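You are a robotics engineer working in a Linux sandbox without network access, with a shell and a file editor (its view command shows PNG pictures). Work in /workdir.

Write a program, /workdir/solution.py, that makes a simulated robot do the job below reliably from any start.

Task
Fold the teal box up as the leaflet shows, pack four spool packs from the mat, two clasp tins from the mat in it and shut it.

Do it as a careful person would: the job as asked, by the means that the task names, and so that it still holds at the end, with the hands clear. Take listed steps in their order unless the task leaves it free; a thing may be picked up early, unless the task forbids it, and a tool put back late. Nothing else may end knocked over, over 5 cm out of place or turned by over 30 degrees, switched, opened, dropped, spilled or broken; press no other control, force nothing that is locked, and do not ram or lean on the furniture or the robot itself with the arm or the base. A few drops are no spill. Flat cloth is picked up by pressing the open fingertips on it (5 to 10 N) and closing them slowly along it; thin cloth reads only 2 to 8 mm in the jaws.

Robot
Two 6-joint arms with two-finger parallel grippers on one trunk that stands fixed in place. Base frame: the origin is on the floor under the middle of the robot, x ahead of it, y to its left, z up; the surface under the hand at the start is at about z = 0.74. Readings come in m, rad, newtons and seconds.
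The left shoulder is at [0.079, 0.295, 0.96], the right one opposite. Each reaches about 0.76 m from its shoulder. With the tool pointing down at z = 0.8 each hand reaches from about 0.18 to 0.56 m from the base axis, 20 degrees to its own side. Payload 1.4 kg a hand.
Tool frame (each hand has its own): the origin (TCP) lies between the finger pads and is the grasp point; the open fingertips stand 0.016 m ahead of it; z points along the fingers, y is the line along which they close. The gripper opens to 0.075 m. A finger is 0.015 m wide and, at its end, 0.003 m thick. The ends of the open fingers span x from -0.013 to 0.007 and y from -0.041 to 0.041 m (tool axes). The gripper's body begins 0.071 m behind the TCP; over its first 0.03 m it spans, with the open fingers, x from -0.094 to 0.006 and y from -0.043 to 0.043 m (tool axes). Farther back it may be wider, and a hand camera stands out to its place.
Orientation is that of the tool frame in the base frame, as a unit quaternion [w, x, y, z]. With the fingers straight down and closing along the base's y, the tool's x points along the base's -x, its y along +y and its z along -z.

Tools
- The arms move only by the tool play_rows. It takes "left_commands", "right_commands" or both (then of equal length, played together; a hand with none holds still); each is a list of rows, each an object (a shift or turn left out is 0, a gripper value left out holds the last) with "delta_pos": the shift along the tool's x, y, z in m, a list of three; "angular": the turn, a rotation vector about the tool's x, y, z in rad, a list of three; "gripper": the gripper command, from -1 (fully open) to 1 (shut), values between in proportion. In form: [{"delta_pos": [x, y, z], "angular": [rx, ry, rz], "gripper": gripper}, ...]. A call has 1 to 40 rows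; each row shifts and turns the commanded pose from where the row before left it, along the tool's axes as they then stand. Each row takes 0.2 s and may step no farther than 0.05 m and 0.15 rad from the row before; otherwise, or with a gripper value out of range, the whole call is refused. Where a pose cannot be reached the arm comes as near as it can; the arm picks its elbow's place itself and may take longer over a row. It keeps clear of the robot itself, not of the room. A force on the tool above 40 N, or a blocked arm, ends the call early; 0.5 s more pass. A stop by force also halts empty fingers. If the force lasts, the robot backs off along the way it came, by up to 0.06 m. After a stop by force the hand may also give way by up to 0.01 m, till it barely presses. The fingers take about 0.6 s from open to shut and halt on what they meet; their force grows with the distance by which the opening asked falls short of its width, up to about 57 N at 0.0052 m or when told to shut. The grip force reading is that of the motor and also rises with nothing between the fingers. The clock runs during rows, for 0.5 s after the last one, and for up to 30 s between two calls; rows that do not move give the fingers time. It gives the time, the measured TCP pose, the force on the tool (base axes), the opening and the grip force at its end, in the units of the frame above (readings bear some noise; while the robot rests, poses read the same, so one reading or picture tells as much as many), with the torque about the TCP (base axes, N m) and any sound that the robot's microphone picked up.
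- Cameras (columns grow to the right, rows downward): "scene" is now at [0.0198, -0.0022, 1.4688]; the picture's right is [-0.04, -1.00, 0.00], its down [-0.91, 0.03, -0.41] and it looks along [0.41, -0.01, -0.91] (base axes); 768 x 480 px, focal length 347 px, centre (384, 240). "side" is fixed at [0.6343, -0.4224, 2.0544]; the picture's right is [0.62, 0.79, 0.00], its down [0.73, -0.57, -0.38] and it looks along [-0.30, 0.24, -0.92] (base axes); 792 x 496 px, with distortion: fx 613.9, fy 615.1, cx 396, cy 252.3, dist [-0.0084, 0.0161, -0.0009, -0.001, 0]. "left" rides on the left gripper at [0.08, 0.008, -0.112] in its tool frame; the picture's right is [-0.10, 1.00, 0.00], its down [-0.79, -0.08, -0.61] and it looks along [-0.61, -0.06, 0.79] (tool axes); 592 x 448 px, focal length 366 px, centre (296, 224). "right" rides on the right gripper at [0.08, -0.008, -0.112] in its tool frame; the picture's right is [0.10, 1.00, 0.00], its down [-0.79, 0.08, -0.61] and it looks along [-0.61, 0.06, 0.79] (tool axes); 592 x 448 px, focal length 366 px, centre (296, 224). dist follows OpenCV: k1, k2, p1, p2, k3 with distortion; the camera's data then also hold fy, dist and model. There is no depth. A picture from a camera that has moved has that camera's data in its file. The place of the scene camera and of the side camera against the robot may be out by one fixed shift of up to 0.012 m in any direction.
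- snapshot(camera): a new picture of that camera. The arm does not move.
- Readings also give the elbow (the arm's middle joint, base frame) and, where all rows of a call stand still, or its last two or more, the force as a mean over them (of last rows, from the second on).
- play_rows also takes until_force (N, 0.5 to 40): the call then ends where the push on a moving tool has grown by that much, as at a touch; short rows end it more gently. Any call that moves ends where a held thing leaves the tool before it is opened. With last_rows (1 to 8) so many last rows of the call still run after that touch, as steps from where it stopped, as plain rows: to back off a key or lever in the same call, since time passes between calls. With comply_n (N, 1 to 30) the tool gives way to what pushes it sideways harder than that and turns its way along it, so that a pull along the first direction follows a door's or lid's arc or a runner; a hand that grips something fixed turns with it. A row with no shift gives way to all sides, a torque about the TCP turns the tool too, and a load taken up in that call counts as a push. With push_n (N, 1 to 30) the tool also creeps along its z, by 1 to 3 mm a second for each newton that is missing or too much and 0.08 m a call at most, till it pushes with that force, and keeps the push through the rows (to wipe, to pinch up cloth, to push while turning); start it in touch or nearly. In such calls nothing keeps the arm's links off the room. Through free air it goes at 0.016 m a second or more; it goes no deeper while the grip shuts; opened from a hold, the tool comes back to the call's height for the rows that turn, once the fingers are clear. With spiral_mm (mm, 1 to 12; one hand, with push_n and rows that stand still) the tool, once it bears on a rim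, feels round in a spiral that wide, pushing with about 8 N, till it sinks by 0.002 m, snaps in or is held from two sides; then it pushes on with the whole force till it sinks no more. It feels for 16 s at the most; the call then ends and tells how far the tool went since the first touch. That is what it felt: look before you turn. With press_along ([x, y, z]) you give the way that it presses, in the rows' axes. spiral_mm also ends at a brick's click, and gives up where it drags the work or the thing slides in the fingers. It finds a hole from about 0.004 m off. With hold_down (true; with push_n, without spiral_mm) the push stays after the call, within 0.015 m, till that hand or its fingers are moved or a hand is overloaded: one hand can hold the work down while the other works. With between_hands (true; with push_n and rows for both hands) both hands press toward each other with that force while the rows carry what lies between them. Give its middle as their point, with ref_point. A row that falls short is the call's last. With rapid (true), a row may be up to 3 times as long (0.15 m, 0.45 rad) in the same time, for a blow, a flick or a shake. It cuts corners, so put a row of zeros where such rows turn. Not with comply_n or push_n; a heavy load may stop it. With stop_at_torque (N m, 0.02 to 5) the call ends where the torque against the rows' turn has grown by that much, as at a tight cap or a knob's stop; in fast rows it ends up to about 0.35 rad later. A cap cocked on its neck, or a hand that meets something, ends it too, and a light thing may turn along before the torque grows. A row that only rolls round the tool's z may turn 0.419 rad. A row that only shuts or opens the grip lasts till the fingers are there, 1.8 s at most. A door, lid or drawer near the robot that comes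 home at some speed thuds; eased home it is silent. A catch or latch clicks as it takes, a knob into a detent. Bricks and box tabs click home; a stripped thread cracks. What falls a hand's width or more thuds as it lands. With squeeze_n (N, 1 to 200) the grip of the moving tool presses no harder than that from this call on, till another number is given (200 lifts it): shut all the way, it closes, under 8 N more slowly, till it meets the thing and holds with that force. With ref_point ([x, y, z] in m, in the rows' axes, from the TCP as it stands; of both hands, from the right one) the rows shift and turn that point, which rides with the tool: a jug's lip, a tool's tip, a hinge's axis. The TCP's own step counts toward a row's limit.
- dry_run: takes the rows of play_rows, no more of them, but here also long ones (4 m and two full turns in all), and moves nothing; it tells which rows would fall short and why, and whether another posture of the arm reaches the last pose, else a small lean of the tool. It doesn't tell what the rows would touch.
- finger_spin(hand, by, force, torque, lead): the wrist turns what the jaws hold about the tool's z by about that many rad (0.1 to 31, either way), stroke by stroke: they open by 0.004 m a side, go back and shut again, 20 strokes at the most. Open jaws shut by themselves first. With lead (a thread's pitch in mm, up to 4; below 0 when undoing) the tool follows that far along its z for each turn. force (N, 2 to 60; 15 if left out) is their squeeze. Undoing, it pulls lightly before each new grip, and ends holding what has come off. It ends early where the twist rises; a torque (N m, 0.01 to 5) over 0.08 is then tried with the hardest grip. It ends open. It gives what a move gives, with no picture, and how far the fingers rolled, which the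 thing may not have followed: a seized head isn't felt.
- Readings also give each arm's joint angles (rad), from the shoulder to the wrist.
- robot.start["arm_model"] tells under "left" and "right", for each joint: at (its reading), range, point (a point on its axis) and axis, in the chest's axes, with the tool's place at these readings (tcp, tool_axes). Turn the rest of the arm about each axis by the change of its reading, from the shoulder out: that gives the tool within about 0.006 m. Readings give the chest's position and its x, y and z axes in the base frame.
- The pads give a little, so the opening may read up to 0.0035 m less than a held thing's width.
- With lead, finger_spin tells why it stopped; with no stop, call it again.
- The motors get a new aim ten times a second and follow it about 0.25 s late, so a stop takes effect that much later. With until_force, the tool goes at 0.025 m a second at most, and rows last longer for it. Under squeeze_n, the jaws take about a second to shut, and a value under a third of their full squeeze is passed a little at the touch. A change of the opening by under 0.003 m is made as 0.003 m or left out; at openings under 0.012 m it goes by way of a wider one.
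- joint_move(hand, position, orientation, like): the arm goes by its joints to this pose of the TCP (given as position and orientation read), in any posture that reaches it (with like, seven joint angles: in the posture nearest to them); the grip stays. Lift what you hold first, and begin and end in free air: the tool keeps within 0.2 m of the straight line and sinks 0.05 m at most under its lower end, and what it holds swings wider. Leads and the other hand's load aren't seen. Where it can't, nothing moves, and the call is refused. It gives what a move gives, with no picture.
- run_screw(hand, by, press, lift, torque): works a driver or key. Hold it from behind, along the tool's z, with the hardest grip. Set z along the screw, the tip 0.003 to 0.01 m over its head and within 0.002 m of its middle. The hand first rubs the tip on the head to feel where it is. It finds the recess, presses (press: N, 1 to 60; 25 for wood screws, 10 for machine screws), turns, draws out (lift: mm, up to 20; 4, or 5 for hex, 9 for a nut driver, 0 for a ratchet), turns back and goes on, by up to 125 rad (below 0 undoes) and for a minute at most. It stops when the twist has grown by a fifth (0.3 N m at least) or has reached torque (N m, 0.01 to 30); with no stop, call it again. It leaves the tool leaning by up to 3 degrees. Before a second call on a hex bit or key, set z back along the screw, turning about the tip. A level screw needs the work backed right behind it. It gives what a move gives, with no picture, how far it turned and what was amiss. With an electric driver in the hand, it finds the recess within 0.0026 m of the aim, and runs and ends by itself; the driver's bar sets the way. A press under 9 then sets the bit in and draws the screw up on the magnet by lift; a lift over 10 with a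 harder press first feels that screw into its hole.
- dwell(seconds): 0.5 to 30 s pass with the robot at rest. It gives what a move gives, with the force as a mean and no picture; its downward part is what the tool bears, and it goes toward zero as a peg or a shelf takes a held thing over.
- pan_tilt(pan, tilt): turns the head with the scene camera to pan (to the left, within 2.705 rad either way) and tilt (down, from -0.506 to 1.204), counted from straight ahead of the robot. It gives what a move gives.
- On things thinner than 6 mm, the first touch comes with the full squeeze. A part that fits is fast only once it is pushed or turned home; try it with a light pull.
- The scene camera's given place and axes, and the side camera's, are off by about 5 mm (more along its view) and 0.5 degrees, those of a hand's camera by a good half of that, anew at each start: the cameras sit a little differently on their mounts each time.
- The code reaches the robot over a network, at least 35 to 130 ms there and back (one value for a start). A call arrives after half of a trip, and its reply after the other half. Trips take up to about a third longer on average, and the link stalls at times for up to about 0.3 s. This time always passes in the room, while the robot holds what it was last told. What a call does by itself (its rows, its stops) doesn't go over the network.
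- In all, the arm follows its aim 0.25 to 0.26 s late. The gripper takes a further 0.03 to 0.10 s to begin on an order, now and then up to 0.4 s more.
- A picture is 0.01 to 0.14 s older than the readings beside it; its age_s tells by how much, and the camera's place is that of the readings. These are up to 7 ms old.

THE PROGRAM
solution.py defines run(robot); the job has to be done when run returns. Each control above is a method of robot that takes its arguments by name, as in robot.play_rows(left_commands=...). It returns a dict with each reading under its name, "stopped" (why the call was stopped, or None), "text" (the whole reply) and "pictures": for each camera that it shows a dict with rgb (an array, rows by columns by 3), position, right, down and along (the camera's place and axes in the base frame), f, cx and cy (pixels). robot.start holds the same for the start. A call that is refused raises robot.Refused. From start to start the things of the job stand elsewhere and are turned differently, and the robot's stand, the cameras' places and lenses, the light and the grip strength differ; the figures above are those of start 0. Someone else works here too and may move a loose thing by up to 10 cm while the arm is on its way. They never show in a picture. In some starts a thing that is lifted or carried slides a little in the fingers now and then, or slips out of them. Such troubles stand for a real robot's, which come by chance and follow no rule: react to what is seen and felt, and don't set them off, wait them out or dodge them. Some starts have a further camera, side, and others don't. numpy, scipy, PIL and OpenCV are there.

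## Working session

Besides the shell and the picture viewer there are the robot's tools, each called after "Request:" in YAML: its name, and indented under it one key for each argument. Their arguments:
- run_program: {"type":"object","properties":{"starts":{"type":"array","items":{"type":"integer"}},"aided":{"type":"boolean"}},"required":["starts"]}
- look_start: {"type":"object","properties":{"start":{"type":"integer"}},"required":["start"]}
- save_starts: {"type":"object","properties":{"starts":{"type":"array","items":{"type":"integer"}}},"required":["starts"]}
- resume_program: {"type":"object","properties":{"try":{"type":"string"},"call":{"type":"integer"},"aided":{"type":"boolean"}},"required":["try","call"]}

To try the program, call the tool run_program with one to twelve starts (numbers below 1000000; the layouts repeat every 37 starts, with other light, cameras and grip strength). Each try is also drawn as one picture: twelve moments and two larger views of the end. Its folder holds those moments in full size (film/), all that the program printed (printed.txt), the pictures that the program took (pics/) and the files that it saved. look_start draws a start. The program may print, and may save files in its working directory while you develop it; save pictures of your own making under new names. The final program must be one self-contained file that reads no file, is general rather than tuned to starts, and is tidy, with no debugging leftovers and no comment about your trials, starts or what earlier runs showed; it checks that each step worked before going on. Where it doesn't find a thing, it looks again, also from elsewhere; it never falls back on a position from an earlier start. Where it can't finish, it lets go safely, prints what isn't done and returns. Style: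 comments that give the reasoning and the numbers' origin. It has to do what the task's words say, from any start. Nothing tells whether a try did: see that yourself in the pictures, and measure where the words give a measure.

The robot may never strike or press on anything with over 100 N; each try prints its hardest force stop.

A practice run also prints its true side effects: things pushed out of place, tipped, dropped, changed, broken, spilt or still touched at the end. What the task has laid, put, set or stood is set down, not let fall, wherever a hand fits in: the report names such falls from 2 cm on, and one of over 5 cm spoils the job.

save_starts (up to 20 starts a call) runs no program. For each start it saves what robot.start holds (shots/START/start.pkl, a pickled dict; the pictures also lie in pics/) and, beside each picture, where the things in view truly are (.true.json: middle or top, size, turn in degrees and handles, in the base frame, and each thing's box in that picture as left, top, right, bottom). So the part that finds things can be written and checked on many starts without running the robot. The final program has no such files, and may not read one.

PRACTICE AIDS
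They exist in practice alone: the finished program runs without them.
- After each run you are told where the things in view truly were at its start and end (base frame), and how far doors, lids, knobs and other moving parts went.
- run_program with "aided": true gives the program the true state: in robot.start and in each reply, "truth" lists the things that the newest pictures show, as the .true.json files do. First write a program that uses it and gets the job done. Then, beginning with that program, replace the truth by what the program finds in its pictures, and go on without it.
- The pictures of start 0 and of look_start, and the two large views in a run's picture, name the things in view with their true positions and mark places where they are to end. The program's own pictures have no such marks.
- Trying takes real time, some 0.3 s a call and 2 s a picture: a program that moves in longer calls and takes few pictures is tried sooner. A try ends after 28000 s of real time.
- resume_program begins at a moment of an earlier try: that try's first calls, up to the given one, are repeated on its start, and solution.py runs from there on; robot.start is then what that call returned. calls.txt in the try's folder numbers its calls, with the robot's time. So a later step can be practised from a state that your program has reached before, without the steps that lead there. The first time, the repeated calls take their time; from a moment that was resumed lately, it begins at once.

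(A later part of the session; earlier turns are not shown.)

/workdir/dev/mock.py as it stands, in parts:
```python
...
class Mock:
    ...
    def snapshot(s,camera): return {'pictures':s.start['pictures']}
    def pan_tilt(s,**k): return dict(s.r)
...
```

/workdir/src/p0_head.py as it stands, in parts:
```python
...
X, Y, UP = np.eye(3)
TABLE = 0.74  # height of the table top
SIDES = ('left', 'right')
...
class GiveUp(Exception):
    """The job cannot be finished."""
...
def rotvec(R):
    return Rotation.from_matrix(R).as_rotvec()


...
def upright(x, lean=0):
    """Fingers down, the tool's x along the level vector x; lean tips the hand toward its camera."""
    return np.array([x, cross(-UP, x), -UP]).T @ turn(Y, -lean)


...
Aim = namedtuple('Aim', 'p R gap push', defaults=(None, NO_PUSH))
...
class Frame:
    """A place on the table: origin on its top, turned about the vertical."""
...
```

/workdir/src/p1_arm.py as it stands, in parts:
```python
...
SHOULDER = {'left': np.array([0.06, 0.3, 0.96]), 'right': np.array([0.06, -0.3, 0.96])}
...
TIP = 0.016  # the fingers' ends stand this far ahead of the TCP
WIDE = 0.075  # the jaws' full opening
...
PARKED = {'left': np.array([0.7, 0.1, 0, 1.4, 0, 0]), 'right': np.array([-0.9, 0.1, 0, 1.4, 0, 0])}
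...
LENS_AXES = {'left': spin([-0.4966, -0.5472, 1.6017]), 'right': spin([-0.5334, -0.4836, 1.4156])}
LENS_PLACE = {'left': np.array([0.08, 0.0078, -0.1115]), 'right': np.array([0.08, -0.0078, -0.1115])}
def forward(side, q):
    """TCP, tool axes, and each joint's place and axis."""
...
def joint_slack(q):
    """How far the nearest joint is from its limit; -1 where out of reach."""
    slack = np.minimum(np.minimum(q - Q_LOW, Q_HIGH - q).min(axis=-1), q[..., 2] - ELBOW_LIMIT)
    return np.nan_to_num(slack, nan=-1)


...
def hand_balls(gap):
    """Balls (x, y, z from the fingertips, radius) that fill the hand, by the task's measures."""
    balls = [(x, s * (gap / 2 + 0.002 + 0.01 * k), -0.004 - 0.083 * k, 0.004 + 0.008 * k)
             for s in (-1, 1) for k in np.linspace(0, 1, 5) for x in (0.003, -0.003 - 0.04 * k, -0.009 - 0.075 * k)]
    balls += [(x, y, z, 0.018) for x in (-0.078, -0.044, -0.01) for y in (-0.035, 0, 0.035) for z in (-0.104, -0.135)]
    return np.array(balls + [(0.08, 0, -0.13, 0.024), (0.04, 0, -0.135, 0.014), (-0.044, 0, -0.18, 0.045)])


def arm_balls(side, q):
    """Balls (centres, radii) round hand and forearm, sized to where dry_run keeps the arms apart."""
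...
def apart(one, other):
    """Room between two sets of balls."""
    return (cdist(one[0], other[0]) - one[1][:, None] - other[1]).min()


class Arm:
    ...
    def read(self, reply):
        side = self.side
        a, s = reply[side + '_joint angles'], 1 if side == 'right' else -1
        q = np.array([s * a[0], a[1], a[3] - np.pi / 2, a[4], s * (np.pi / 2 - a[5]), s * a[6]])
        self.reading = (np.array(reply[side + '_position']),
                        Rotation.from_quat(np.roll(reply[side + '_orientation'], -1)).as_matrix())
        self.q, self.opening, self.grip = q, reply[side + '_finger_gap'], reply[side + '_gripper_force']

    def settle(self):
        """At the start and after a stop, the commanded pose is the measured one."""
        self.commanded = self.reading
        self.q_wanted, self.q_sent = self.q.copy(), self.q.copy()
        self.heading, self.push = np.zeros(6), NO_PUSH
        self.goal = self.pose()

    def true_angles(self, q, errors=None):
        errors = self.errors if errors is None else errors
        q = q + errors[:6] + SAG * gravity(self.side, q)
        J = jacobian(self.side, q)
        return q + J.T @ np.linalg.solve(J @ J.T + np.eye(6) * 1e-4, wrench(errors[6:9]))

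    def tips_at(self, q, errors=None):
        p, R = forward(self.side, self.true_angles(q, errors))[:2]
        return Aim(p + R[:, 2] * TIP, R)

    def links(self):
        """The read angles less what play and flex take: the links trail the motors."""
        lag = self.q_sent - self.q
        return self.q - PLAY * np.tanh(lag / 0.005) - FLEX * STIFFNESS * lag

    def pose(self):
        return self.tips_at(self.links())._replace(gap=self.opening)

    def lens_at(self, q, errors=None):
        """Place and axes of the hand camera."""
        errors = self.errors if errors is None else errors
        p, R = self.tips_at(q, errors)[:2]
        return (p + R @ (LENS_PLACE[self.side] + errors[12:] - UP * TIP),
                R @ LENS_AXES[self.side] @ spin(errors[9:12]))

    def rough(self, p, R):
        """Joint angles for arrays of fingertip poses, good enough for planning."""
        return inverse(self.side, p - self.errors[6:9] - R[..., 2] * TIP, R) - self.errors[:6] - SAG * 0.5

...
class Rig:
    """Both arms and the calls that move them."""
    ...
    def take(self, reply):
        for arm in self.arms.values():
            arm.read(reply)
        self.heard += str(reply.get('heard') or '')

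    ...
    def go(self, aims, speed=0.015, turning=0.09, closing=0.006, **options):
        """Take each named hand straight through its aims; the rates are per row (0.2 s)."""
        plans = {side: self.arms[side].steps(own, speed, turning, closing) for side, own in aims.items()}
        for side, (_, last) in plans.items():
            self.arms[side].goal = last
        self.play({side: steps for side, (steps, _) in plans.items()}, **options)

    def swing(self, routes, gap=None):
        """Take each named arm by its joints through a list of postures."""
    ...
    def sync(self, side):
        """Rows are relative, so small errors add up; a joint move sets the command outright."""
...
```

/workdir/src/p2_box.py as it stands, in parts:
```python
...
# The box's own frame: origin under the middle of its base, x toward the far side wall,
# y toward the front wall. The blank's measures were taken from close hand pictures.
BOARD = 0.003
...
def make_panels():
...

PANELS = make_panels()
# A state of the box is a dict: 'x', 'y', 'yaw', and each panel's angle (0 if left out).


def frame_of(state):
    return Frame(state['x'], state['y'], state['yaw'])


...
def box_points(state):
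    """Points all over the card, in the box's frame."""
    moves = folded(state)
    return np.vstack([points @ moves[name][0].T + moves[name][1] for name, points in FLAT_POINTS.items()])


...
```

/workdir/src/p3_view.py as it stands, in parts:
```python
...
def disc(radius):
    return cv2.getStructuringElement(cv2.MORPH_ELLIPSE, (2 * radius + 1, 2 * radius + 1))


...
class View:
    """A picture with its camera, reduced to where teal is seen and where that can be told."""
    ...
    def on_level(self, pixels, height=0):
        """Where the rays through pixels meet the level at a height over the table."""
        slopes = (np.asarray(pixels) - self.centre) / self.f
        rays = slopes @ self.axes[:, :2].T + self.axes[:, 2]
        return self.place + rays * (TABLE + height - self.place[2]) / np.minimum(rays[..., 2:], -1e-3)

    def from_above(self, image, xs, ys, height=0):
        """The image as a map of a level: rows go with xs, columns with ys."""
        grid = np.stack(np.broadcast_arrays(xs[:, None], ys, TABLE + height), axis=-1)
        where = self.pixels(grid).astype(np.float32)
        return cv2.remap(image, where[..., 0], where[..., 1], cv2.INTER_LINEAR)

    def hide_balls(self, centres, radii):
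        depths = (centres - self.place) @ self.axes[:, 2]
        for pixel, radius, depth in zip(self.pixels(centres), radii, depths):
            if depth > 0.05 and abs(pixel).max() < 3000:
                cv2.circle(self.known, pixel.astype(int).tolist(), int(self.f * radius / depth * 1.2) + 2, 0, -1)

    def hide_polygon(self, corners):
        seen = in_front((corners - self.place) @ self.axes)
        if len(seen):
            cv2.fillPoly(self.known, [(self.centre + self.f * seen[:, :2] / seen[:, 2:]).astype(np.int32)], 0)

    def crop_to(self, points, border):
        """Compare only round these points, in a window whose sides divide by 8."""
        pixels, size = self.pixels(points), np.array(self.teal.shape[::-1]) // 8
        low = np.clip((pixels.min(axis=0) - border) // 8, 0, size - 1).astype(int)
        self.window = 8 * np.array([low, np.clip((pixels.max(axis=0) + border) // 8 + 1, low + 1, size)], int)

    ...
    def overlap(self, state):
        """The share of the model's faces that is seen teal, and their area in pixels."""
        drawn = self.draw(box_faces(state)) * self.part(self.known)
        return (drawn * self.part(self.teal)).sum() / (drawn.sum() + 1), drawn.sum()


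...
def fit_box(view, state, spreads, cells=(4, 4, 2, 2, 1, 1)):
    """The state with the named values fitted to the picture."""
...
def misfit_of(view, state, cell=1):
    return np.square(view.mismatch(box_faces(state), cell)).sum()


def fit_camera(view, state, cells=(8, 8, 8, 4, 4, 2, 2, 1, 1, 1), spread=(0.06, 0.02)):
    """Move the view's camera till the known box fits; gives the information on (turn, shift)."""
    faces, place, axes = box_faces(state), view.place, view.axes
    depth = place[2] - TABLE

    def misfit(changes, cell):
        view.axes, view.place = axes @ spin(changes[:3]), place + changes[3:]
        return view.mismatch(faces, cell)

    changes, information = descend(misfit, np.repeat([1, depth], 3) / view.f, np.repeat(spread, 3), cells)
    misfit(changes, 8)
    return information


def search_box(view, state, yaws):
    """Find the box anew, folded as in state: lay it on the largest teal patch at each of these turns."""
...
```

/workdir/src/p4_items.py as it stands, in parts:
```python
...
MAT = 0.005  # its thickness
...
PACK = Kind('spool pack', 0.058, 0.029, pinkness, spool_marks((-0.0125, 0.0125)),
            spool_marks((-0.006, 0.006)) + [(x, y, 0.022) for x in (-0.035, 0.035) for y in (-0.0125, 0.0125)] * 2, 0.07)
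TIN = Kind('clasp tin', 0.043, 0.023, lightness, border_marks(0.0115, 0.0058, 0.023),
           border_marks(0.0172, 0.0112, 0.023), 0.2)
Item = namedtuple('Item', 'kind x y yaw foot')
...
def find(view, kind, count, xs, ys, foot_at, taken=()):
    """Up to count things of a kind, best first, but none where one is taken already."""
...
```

```bash
cd /workdir; sed -i 's/for y in (-0.0125, 0.0125)\] \* 2, 0.07)/for y in (-0.0125, 0.0125)] * 2, 0.045)/; s/border_marks(0.0172, 0.0112, 0.023), 0.2)/border_marks(0.0172, 0.0112, 0.023), 0.25)/' src/p4_items.py
cat > src/p5_bench.py <<'E'


# ---------------------------------------------------------------------- bench

ORDER = {PACK.name: (PACK, 4), TIN.name: (TIN, 2)}
HEAD_PANS, HEAD_TILT = (-0.15, 0.25, -0.55), 1.08  # the first one shows the table between both shoulders
HINGED = [name for name in PANELS if name != 'base' and 'tab' not in name]
# What to expect of an arm's errors (task: 2 to 6 degrees, some mm); the shoulder always hangs a little.
USUAL_ERRORS = np.r_[0, -0.02, np.zeros(13)]
ERROR_SPREAD = np.repeat([0.06, 0.02, 0.01, 0.004], [6, 3, 3, 3])
REPEAT_SPREAD = np.repeat([0.003, 0.0009], 3)  # play and friction leave this much (rad, m) of a pose to chance


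def hand_in_space(aim):
    balls = hand_balls(aim.gap)
    return aim.p + balls[:, :3] @ aim.R.T, balls[:, 3]


class Bench:
    """The table and what is on it, as the pictures have shown it, and the arms' ways over it."""

    def __init__(self, robot):
        self.robot, self.rig = robot, Rig(robot)
        self.arms = self.rig.arms
        self.eye = np.zeros(3), np.eye(3)  # the head camera's shift and turn from where it is said to be
        self.box, self.items, self.packed = None, [], []
        self.edge = self.leaflet = self.mat = self.pan = None

    # Pictures

    def picture(self, camera):
        return self.robot.snapshot(camera=camera)['pictures'][camera]

    def turn_head(self, pan):
        self.rig.take(self.robot.pan_tilt(pan=pan, tilt=HEAD_TILT))

    def head_view(self):
        view = View(self.picture('scene'))
        view.place, view.axes = view.place + self.eye[0], view.axes @ self.eye[1]
        for side, arm in self.arms.items():
            view.hide_balls(*arm_balls(side, arm.true_angles(arm.q)))
            view.hide_balls(*hand_in_space(arm.pose()))
            view.hide_balls(np.linspace(*forward(side, arm.q)[2][1:3], 7), np.full(7, 0.045))
        return self.hide_others(view)

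    def hand_view(self, arm, picture, q, shrink=1):
        view = View(picture, *arm.lens_at(q), shrink)
        p, R = arm.tips_at(q)[:2]
        outline = np.array([(-0.006, 0.006), (0.012, 0.006), (0.045, -0.075), (-0.006, -0.075)])
        for s in (-1, 1):
            view.hide_polygon(p + np.c_[np.full(4, 0.012), s * (outline[:, 0] + arm.opening / 2), outline[:, 1]] @ R.T)
        view.known[int(0.72 * len(view.known)):] = 0  # the gripper's rail
        return self.hide_others(view)

    def hide_others(self, view):
        """The leaflet's drawings are teal too, and packed items cover the card."""
        if self.leaflet is not None:
            foot, right, left = self.leaflet
            view.hide_polygon(np.array([(foot + 0.12 * up, y, TABLE + up) for y, up in (
                (right, 0.012), (left, 0.012), (left, 0.4), (right, 0.4))]))
        for item in self.packed:
            view.hide_balls(frame_of(self.box).place([(item.x, item.y, 0.018)]), [0.03])
        return view

    # The first look

    def survey(self):
        self.rig.swing({side: [PARKED[side]] for side in SIDES})
        for self.pan in HEAD_PANS:
            self.turn_head(self.pan)
            view = self.head_view()
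            self.box = search_box(view, {}, range(-180, 180, 30))
            if self.box and view.overlap(self.box)[0] > 0.8:
                break
        else:
            raise GiveUp('the flat blank is not to be seen')
        place, axes = view.place, view.axes
        view.crop_to(frame_of(self.box).place(box_points(self.box)), 8)
        fit_camera(view, self.box, (2, 2, 1, 1, 1), (0.009, 0.007))
        self.eye = view.place - place, axes.T @ view.axes
        self.find_furniture(view)
        self.find_items(view)

    def find_furniture(self, view):
        x, y = self.box['x'], self.box['y']
        # The table's edge runs along y: it is the first step in colour that most columns share.
        xs = np.arange(x - 0.05, 0.17, -0.002)
        top = cv2.GaussianBlur(view.from_above(view.rgb, xs, y + np.arange(-0.38, 0.38, 0.002)).astype(float), (0, 0), 1)
        steps = np.median(abs(top[4:] - top[:-4]).sum(axis=2), axis=1)
        self.edge = xs[3:][np.argmax(np.r_[steps, 99] > 40)]
        # The leaflet's foot is 0.033 nearer than its lowest drawings seem to lie on the table.
        count, labels, stats, _ = cv2.connectedComponentsWithStats((view.teal > 0.5).astype(np.uint8))
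        areas = stats[1:, cv2.CC_STAT_AREA]
        drawings = [view.on_level(np.argwhere(labels == k + 1)[:, ::-1])
                    for k in range(count - 1) if 40 < areas[k] < areas.max() / 4]
        lowest = sorted((d for d in drawings if d[:, 0].min() > x + 0.15), key=lambda d: d[:, 0].min())[:3]
        if lowest:
            points = np.vstack(lowest)
            self.leaflet = points[:, 0].min() - 0.033, points[:, 1].min() - 0.06, points[:, 1].max() + 0.09
        # The mat is the largest patch that is less than half as bright as the table.
        xs, ys = np.arange(self.edge + 0.015, x + 0.25, 0.002), np.arange(y - 0.5, y + 0.55, 0.002)
        top = view.from_above(view.rgb.max(axis=2), xs, ys)
        bare = view.from_above(view.teal, xs, ys) < 0.3
        dark = (bare & (top > 0) & (top < 0.5 * np.percentile(top[bare], 60))).astype(np.uint8)
        patches = cv2.findContours(cv2.morphologyEx(dark, cv2.MORPH_OPEN, disc(2)), cv2.RETR_EXTERNAL,
                                   cv2.CHAIN_APPROX_SIMPLE)[0]
        if patches:
            (j, i), size, angle = cv2.minAreaRect(max(patches, key=cv2.contourArea))
            self.mat = Frame(xs[0] + 0.002 * i, ys[0] + 0.002 * j, 90 - angle), np.array(size) * 0.001 + 0.002

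    def find_items(self, view):
        """The items that are not yet in the box."""
        far = self.leaflet[0] + 0.06 if self.leaflet else 0.8
        xs, ys = np.arange(self.edge, far, 0.004), np.arange(self.box['y'] - 0.1, 0.45, 0.004)
        frame = frame_of(self.box)
        inside = [Item(TIN, *frame.place((x, y, 0))[:2], 0, 0) for x, y in product(np.arange(-0.06, 0.07, 0.03), repeat=2)]
        self.items = []
        for kind, count in ORDER.values():
            count -= sum(item.kind is kind for item in self.packed)
            self.items += find(view, kind, count, xs, ys, self.foot_at, inside + self.items) if count else []

    # Room

    def from_mat(self, points):
        if self.mat is None:
            return np.ones(points.shape[:-1])
        frame, half = self.mat
        return (abs((points - frame.origin) @ frame.R[:, :2]) - half).max(axis=-1)

    def foot_at(self, x, y):
        return MAT if self.from_mat(np.array([x, y, TABLE])) < 0 else 0

    def footing(self, points):
        """How far points are from leaving the bare table."""
        return np.minimum(points[..., 0] - self.edge, self.from_mat(points))

    def room(self, points, but=None):
        """Distance from the robot's body (as dry_run shows it), the leaflet and the loose items."""
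        x, y, z = np.moveaxis(points, -1, 0)
        room = np.minimum(np.maximum(x - 0.16, abs(z - 0.822) - 0.023), np.maximum(x - 0.09, z - 0.85))
        if self.leaflet:
            foot, right, left = self.leaflet
            room = np.minimum(room, np.maximum(foot + 0.12 * (z - TABLE) - x, np.maximum(right - y, y - left)))
        for item in self.items:
            if item is not but:
                beside = np.sqrt((x - item.x) ** 2 + (y - item.y) ** 2) - 0.58 * item.kind.width
                room = np.minimum(room, np.maximum(beside, z - TABLE - item.foot - item.kind.height))
        return room

    # Moving through free air

    def travel(self, side, q, gap=None, states=(), wanted=0.02):
        """Swing an arm to a posture, by way of higher ones if the straight way is not clear."""
        arm, other = self.arms[side], self.arms[SIDES[side == 'left']]
        card = cKDTree(np.vstack([frame_of(state).place(box_points(state)) for state in (self.box, *states)]))
        others = [arm_balls(other.side, posture) for posture in (other.q_sent, other.true_angles(other.q))]
        span = max(arm.gap, gap or 0)

        def clearance(posture):
            centres, radii = hand_in_space(arm.tips_at(posture)._replace(gap=span))
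            room = np.minimum(self.room(centres), np.minimum(card.query(centres)[0], centres[:, 2] - TABLE))
            return min((room - radii).min(), *(apart(arm_balls(side, posture), balls) for balls in others))

        def vias(posture):
            p, R = arm.tips_at(posture)[:2]
            inward = (SHOULDER[side] - p) * (1, 1, 0)
            higher = [arm.rough(p + UP * up + inward * back, R) for up, back in ((0.05, 0), (0.1, 0.1), (0.17, 0.2))]
            tucked = np.r_[posture[0], -0.25, 0.05, 1.4, 0, posture[5]]
            return [[]] + [[via] for via in higher if joint_slack(via) > 0] + [[tucked]]

        def length(route):
            return np.linalg.norm(np.diff([arm.q_wanted] + route, axis=0) * (3, 3, 3, 1, 1, 0.5), axis=1).sum()

        def least(route):
            return min(clearance(between) for a, b in zip([arm.q_wanted] + route, route)
                       for between in np.linspace(a, b, int(abs(b - a).max() / 0.07) + 3)[1:])

        wanted = min(wanted, clearance(arm.q_wanted) - 0.002, clearance(q) - 0.002)
        tried = []
        for route in sorted((a + b + [q] for a, b in product(vias(arm.q_wanted), vias(q))), key=length):
            tried.append((least(route), route))
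            if tried[-1][0] >= wanted:
                break
        self.rig.swing({side: max(tried, key=lambda pair: pair[0])[1]}, gap)

    def park(self, states=()):
        """The hand that is nearer to its own side goes first."""
        for side in sorted(SIDES, key=lambda side: abs(self.arms[side].q[0] - PARKED[side][0])):
            if abs(self.arms[side].q_wanted - PARKED[side]).max() > 0.01:
                self.travel(side, PARKED[side], states=states, wanted=0.03)
                self.rig.sync(side)

    def back_off(self):
        """After a stroke went wrong: let go, and draw the fingers out the way they point."""
        for side, arm in self.arms.items():
            p, R = arm.pose()[:2]
            if p[2] < TABLE + 0.2:
                arm.settle()
                arm.gap = arm.opening
                for aim in (Aim(p, R, min(WIDE, arm.opening + 0.03)), Aim(p - R[:, 2] * 0.04 + UP * 0.01, R),
                            Aim(p - R[:, 2] * 0.05 + UP * 0.06, R)):
                    try:
                        self.rig.go({side: [aim]}, squeeze_n=200)
                    except Setback:
                        continue

    # Keeping track of the box

    def look(self, expected=None):
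        """Park and fit the box anew; expected: the angles that the last stroke was to leave."""
        before, self.box = self.box, {**self.box, **(expected or {})}
        moved = [name for name in expected or () if name in PANELS]
        self.park([before])
        for pan in (self.pan, *HEAD_PANS):
            if pan != self.pan:
                self.turn_head(pan)
            view = self.head_view()
            state = refit_box(view, self.box, moved)
            if view.overlap(state)[0] < 0.85:
                found = search_box(view, state, state['yaw'] + np.array([-40, -20, 0, 20, 40]))
                state = min(state, refit_box(view, found or state, HINGED), key=lambda fit: misfit_of(view, fit))
            if pan != self.pan:
                self.turn_head(self.pan)
            if view.overlap(state)[0] > 0.7:
                self.box = state
                return self.find_items(view)
        raise GiveUp('the box is not to be seen')

    def box_shift(self):
        """How far the box is from where it was, seen past the arms."""
        view = self.head_view()
        view.crop_to(frame_of(self.box).place(box_points(self.box)), 48)
        found = fit_box(view, self.box, {'x': 0.03, 'y': 0.03, 'yaw': 10}, (8, 8, 8, 4, 4, 2, 2))
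        return np.hypot(found['x'] - self.box['x'], found['y'] - self.box['y'])

    # Calibration

    def sighting_postures(self, arm, count):
        """Postures, as unlike as may be, from which the hand camera sees many corners of the blank."""
        chance, n = np.random.default_rng(0), 8000
        p = np.c_[chance.uniform(0.25, 0.6, n), self.box['y'] + chance.uniform(-0.3, 0.5, n),
                  TABLE + chance.uniform(0.075, 0.15, n)]
        R = (Rotation.from_rotvec(chance.uniform(-0.75, 0.75, (n, 3)) * (1, 1, 0))
             * Rotation.from_rotvec(chance.uniform(-np.pi, np.pi, (n, 1)) * UP)).as_matrix() @ upright(-X)
        q, balls = arm.rough(p, R), hand_balls(0)
        centres = p[:, None] + balls[:, :3] @ R.transpose(0, 2, 1)
        # As yet the hand may be 0.03 from where it is thought to be.
        free = (np.minimum(self.room(centres) - 0.035, centres[..., 2] - TABLE - 0.065) - balls[:, 3]).min(axis=1) > 0
        corners = frame_of(self.box).place(np.vstack([np.pad(panel.outline[panel.cut], ((0, 0), (0, 1)))
                                                      for panel in PANELS.values()]))
        seen = (corners - (p + R @ (LENS_PLACE[arm.side] - UP * TIP))[:, None]) @ (R @ LENS_AXES[arm.side])
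        across, down = (seen[..., k] / np.maximum(seen[..., 2], 0.001) for k in (0, 1))
        in_view = ((abs(across) < 0.75) & (down > -0.56) & (down < np.minimum(0.2, 0.8 * abs(across) - 0.2))
                   & (seen[..., 2] < 0.45)).sum(axis=1) * (free & (joint_slack(q) > 0.15))
        q, weights = q[in_view >= min(14, in_view.max() * 0.7)], np.array([2, 2, 2, 1, 1, 0.7])
        chosen = [q[np.linalg.norm(q[:, 4:], axis=1).argmin()]]
        while len(chosen) < count:
            chosen.append(q[cdist(q * weights, np.array(chosen) * weights).min(axis=1).argmax()])
        tour = chosen[:1]
        for _ in range(count - 1):
            chosen.sort(key=lambda posture: abs(posture - tour[-1]).max())
            tour.append(chosen.pop(1))
            chosen.pop(0)
            chosen.append(tour[-1])
        return tour

    def calibrate(self, arm):
        """Fit the arm's errors to where its camera is found to be, over the flat blank."""
        def sight(q, picture, cells):
            view = self.hand_view(arm, picture, q, shrink=2)
            view.crop_to(frame_of(self.box).place(box_points(self.box)), 40)
            spread = np.linalg.inv(fit_camera(view, self.box, cells)) + np.diag(REPEAT_SPREAD ** 2)
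            return q, view.place, view.axes, np.linalg.cholesky(np.linalg.inv(spread)).T

        def misses(errors):
            return np.array([weight @ np.r_[rotvec(lens[1].T @ axes), place - lens[0]]
                             for q, place, axes, weight in sightings for lens in [arm.lens_at(q, errors)]])

        def residuals(errors):
            miss = misses(errors)
            damping = (1 + np.square(miss).sum(axis=1, keepdims=True) / 20) ** 0.35  # a bad fit counts less
            return np.r_[(miss / damping).ravel(), (errors - USUAL_ERRORS) / ERROR_SPREAD]

        def update():
            arm.errors = least_squares(residuals, arm.errors, x_scale=ERROR_SPREAD, max_nfev=15).x

        shots, sightings = [], []
        for q in self.sighting_postures(arm, 16):
            self.travel(arm.side, q, gap=0, wanted=0.045)
            shots.append((arm.links(), self.picture(arm.side)))
            sightings.append(sight(*shots[-1], (8, 8, 8, 8, 4, 4, 2)))
            update()
        sightings = [sight(*shot, (4, 2, 2, 1, 1)) for shot in shots]
        update()
        self.park()
        return np.median(np.linalg.norm(misses(arm.errors), axis=1)) < 8
E
python3 - <<'E'
s=open('/workdir/src/p5_bench.py').read()
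a=s.index("        tour = chosen[:1]"); b=s.index("    def calibrate")
s=s[:a]+'''        for k in range(1, count):  # on to the nearest each time
            chosen[k:] = sorted(chosen[k:], key=lambda posture: abs(posture - chosen[k - 1]).max())
        return chosen

'''+s[b:]
s=s.replace("HINGED = [name for name in PANELS if name != 'base' and 'tab' not in name]\n","")
open('/workdir/src/p5_bench.py','w').write(s)
s=open('/workdir/src/p2_box.py').read()
s=s.replace("PANELS = make_panels()\n","PANELS = make_panels()\nHINGED = [name for name in PANELS if name != 'base' and 'tab' not in name]\n")
open('/workdir/src/p2_box.py','w').write(s)
s=open('/workdir/src/p3_view.py').read()
s=s.replace('''def fit_camera(''','''def refit_box(view, state, moved):
    """Fit place and all angles; those of the moved panels may be anywhere, so they are scanned first."""
    view.crop_to(frame_of(state).place(box_points(state)), 56)
    place = {'x': 0.03, 'y': 0.03, 'yaw': 10}
    state = fit_box(view, state, place, (8, 8, 4, 4))
    scans = [[{name: angle} for angle in range(-20, 121, 7)] for name in moved if name not in ('wall top', 'inner wall')]
    if 'wall top' in moved:  # the front's three panels hide one another, so they are scanned together
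        scans.append([{'front wall': a, 'wall top': min(b, 85), 'inner wall': max(0, b - 85)}
                      for a in range(0, 100, 9) for b in range(0, 190, 10)])
    for _ in range(2):
        for scan in scans:
            state = min([state] + [{**state, **angles} for angles in scan], key=lambda fit: misfit_of(view, fit, 2))
        state = fit_box(view, state, place, (4, 2))
    return fit_box(view, state, {**place, **{name: 15 if name in moved else 3 for name in HINGED}}, (2, 2, 1, 1))


def fit_camera(''')
open('/workdir/src/p3_view.py','w').write(s)
E
cat dev/mock2.py; cat dev/mock.py | head -70
```

```text
import sys,os; sys.path.insert(0,'/workdir/dev')
from mock import *
os.chdir('/tmp/mock'); m=Mock(int(sys.argv[1])); m.joint_move=lambda **k: dict(m.r); G={}; exec(compile(open('/workdir/solution.py').read(),'solution.py','exec'),G); G['run'](m); print('calls',m.n)
# kinematic stand-in for the robot: catches unreachable poses and typos before a real try
import sys,pickle,json,glob,copy,numpy as np
ns={}; exec(open('/workdir/dev/k0.py').read(),ns)
class Mock:
    class Refused(Exception): pass
    def __init__(s,n):
        s.start=pickle.load(open(f'/workdir/shots/{n}/start.pkl','rb')); th={}
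        for f in glob.glob(f'/workdir/shots/{n}/pics/*.true.json'):
            for t in json.load(open(f))['things']: th[t['name'],tuple(t.get('centre',t.get('top',[])))]=t
        s.start['truth']=list(th.values()); s.r=dict(s.start); s.n=0; s.rows=0
        s.pose={h:[np.array(s.r[h+'_position']),ns['quat_R'](s.r[h+'_orientation'])] for h in('left','right')}
    def play_rows(s,**kw):
        s.n+=1
        for h in('left','right'):
            for row in kw.get(h+'_commands') or []:
                p,R=s.pose[h]; s.pose[h]=[p+R@row['delta_pos'],R@ns['expm'](row['angular'])]; s.r[h+'_finger_gap']=(1-row['gripper'])*0.0375
            p,R=s.pose[h]; q=ns['ik'](h,p,R); k=1 if h=='right' else -1
            s.r[h+'_position']=p.tolist(); s.r[h+'_orientation']=np.roll(ns['Rot'].from_matrix(R).as_quat(),1).tolist()
            s.r[h+'_joint angles']=[k*q[0],q[1],0,q[2]+np.pi/2,q[3],-k*q[4]+np.pi/2,k*q[5]]
        s.r['stopped']=None; s.r['pictures']={}; return dict(s.r)
    def place(s,T):
        for t in s.start['truth']:
            if t['name']=='teal box': t['centre']=list(T.o); t['yaw']=np.degrees(T.a)+180
    def snapshot(s,camera): return {'pictures':s.start['pictures']}
    def pan_tilt(s,**k): return dict(s.r)
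    def dwell(s,**k): return dict(s.r)
if __name__=='__main__':
    import runpy,os; os.makedirs('/tmp/mock',exist_ok=True); os.chdir('/tmp/mock')
    m=Mock(int(sys.argv[1])); G={}; exec(compile(open('/workdir/solution.py').read().replace('+s.bias+push','+s.bias').replace('FRIC=np.array(','FRIC=0*np.array('),'solution.py','exec'),G); G['run'](m); print('calls',m.n)
```

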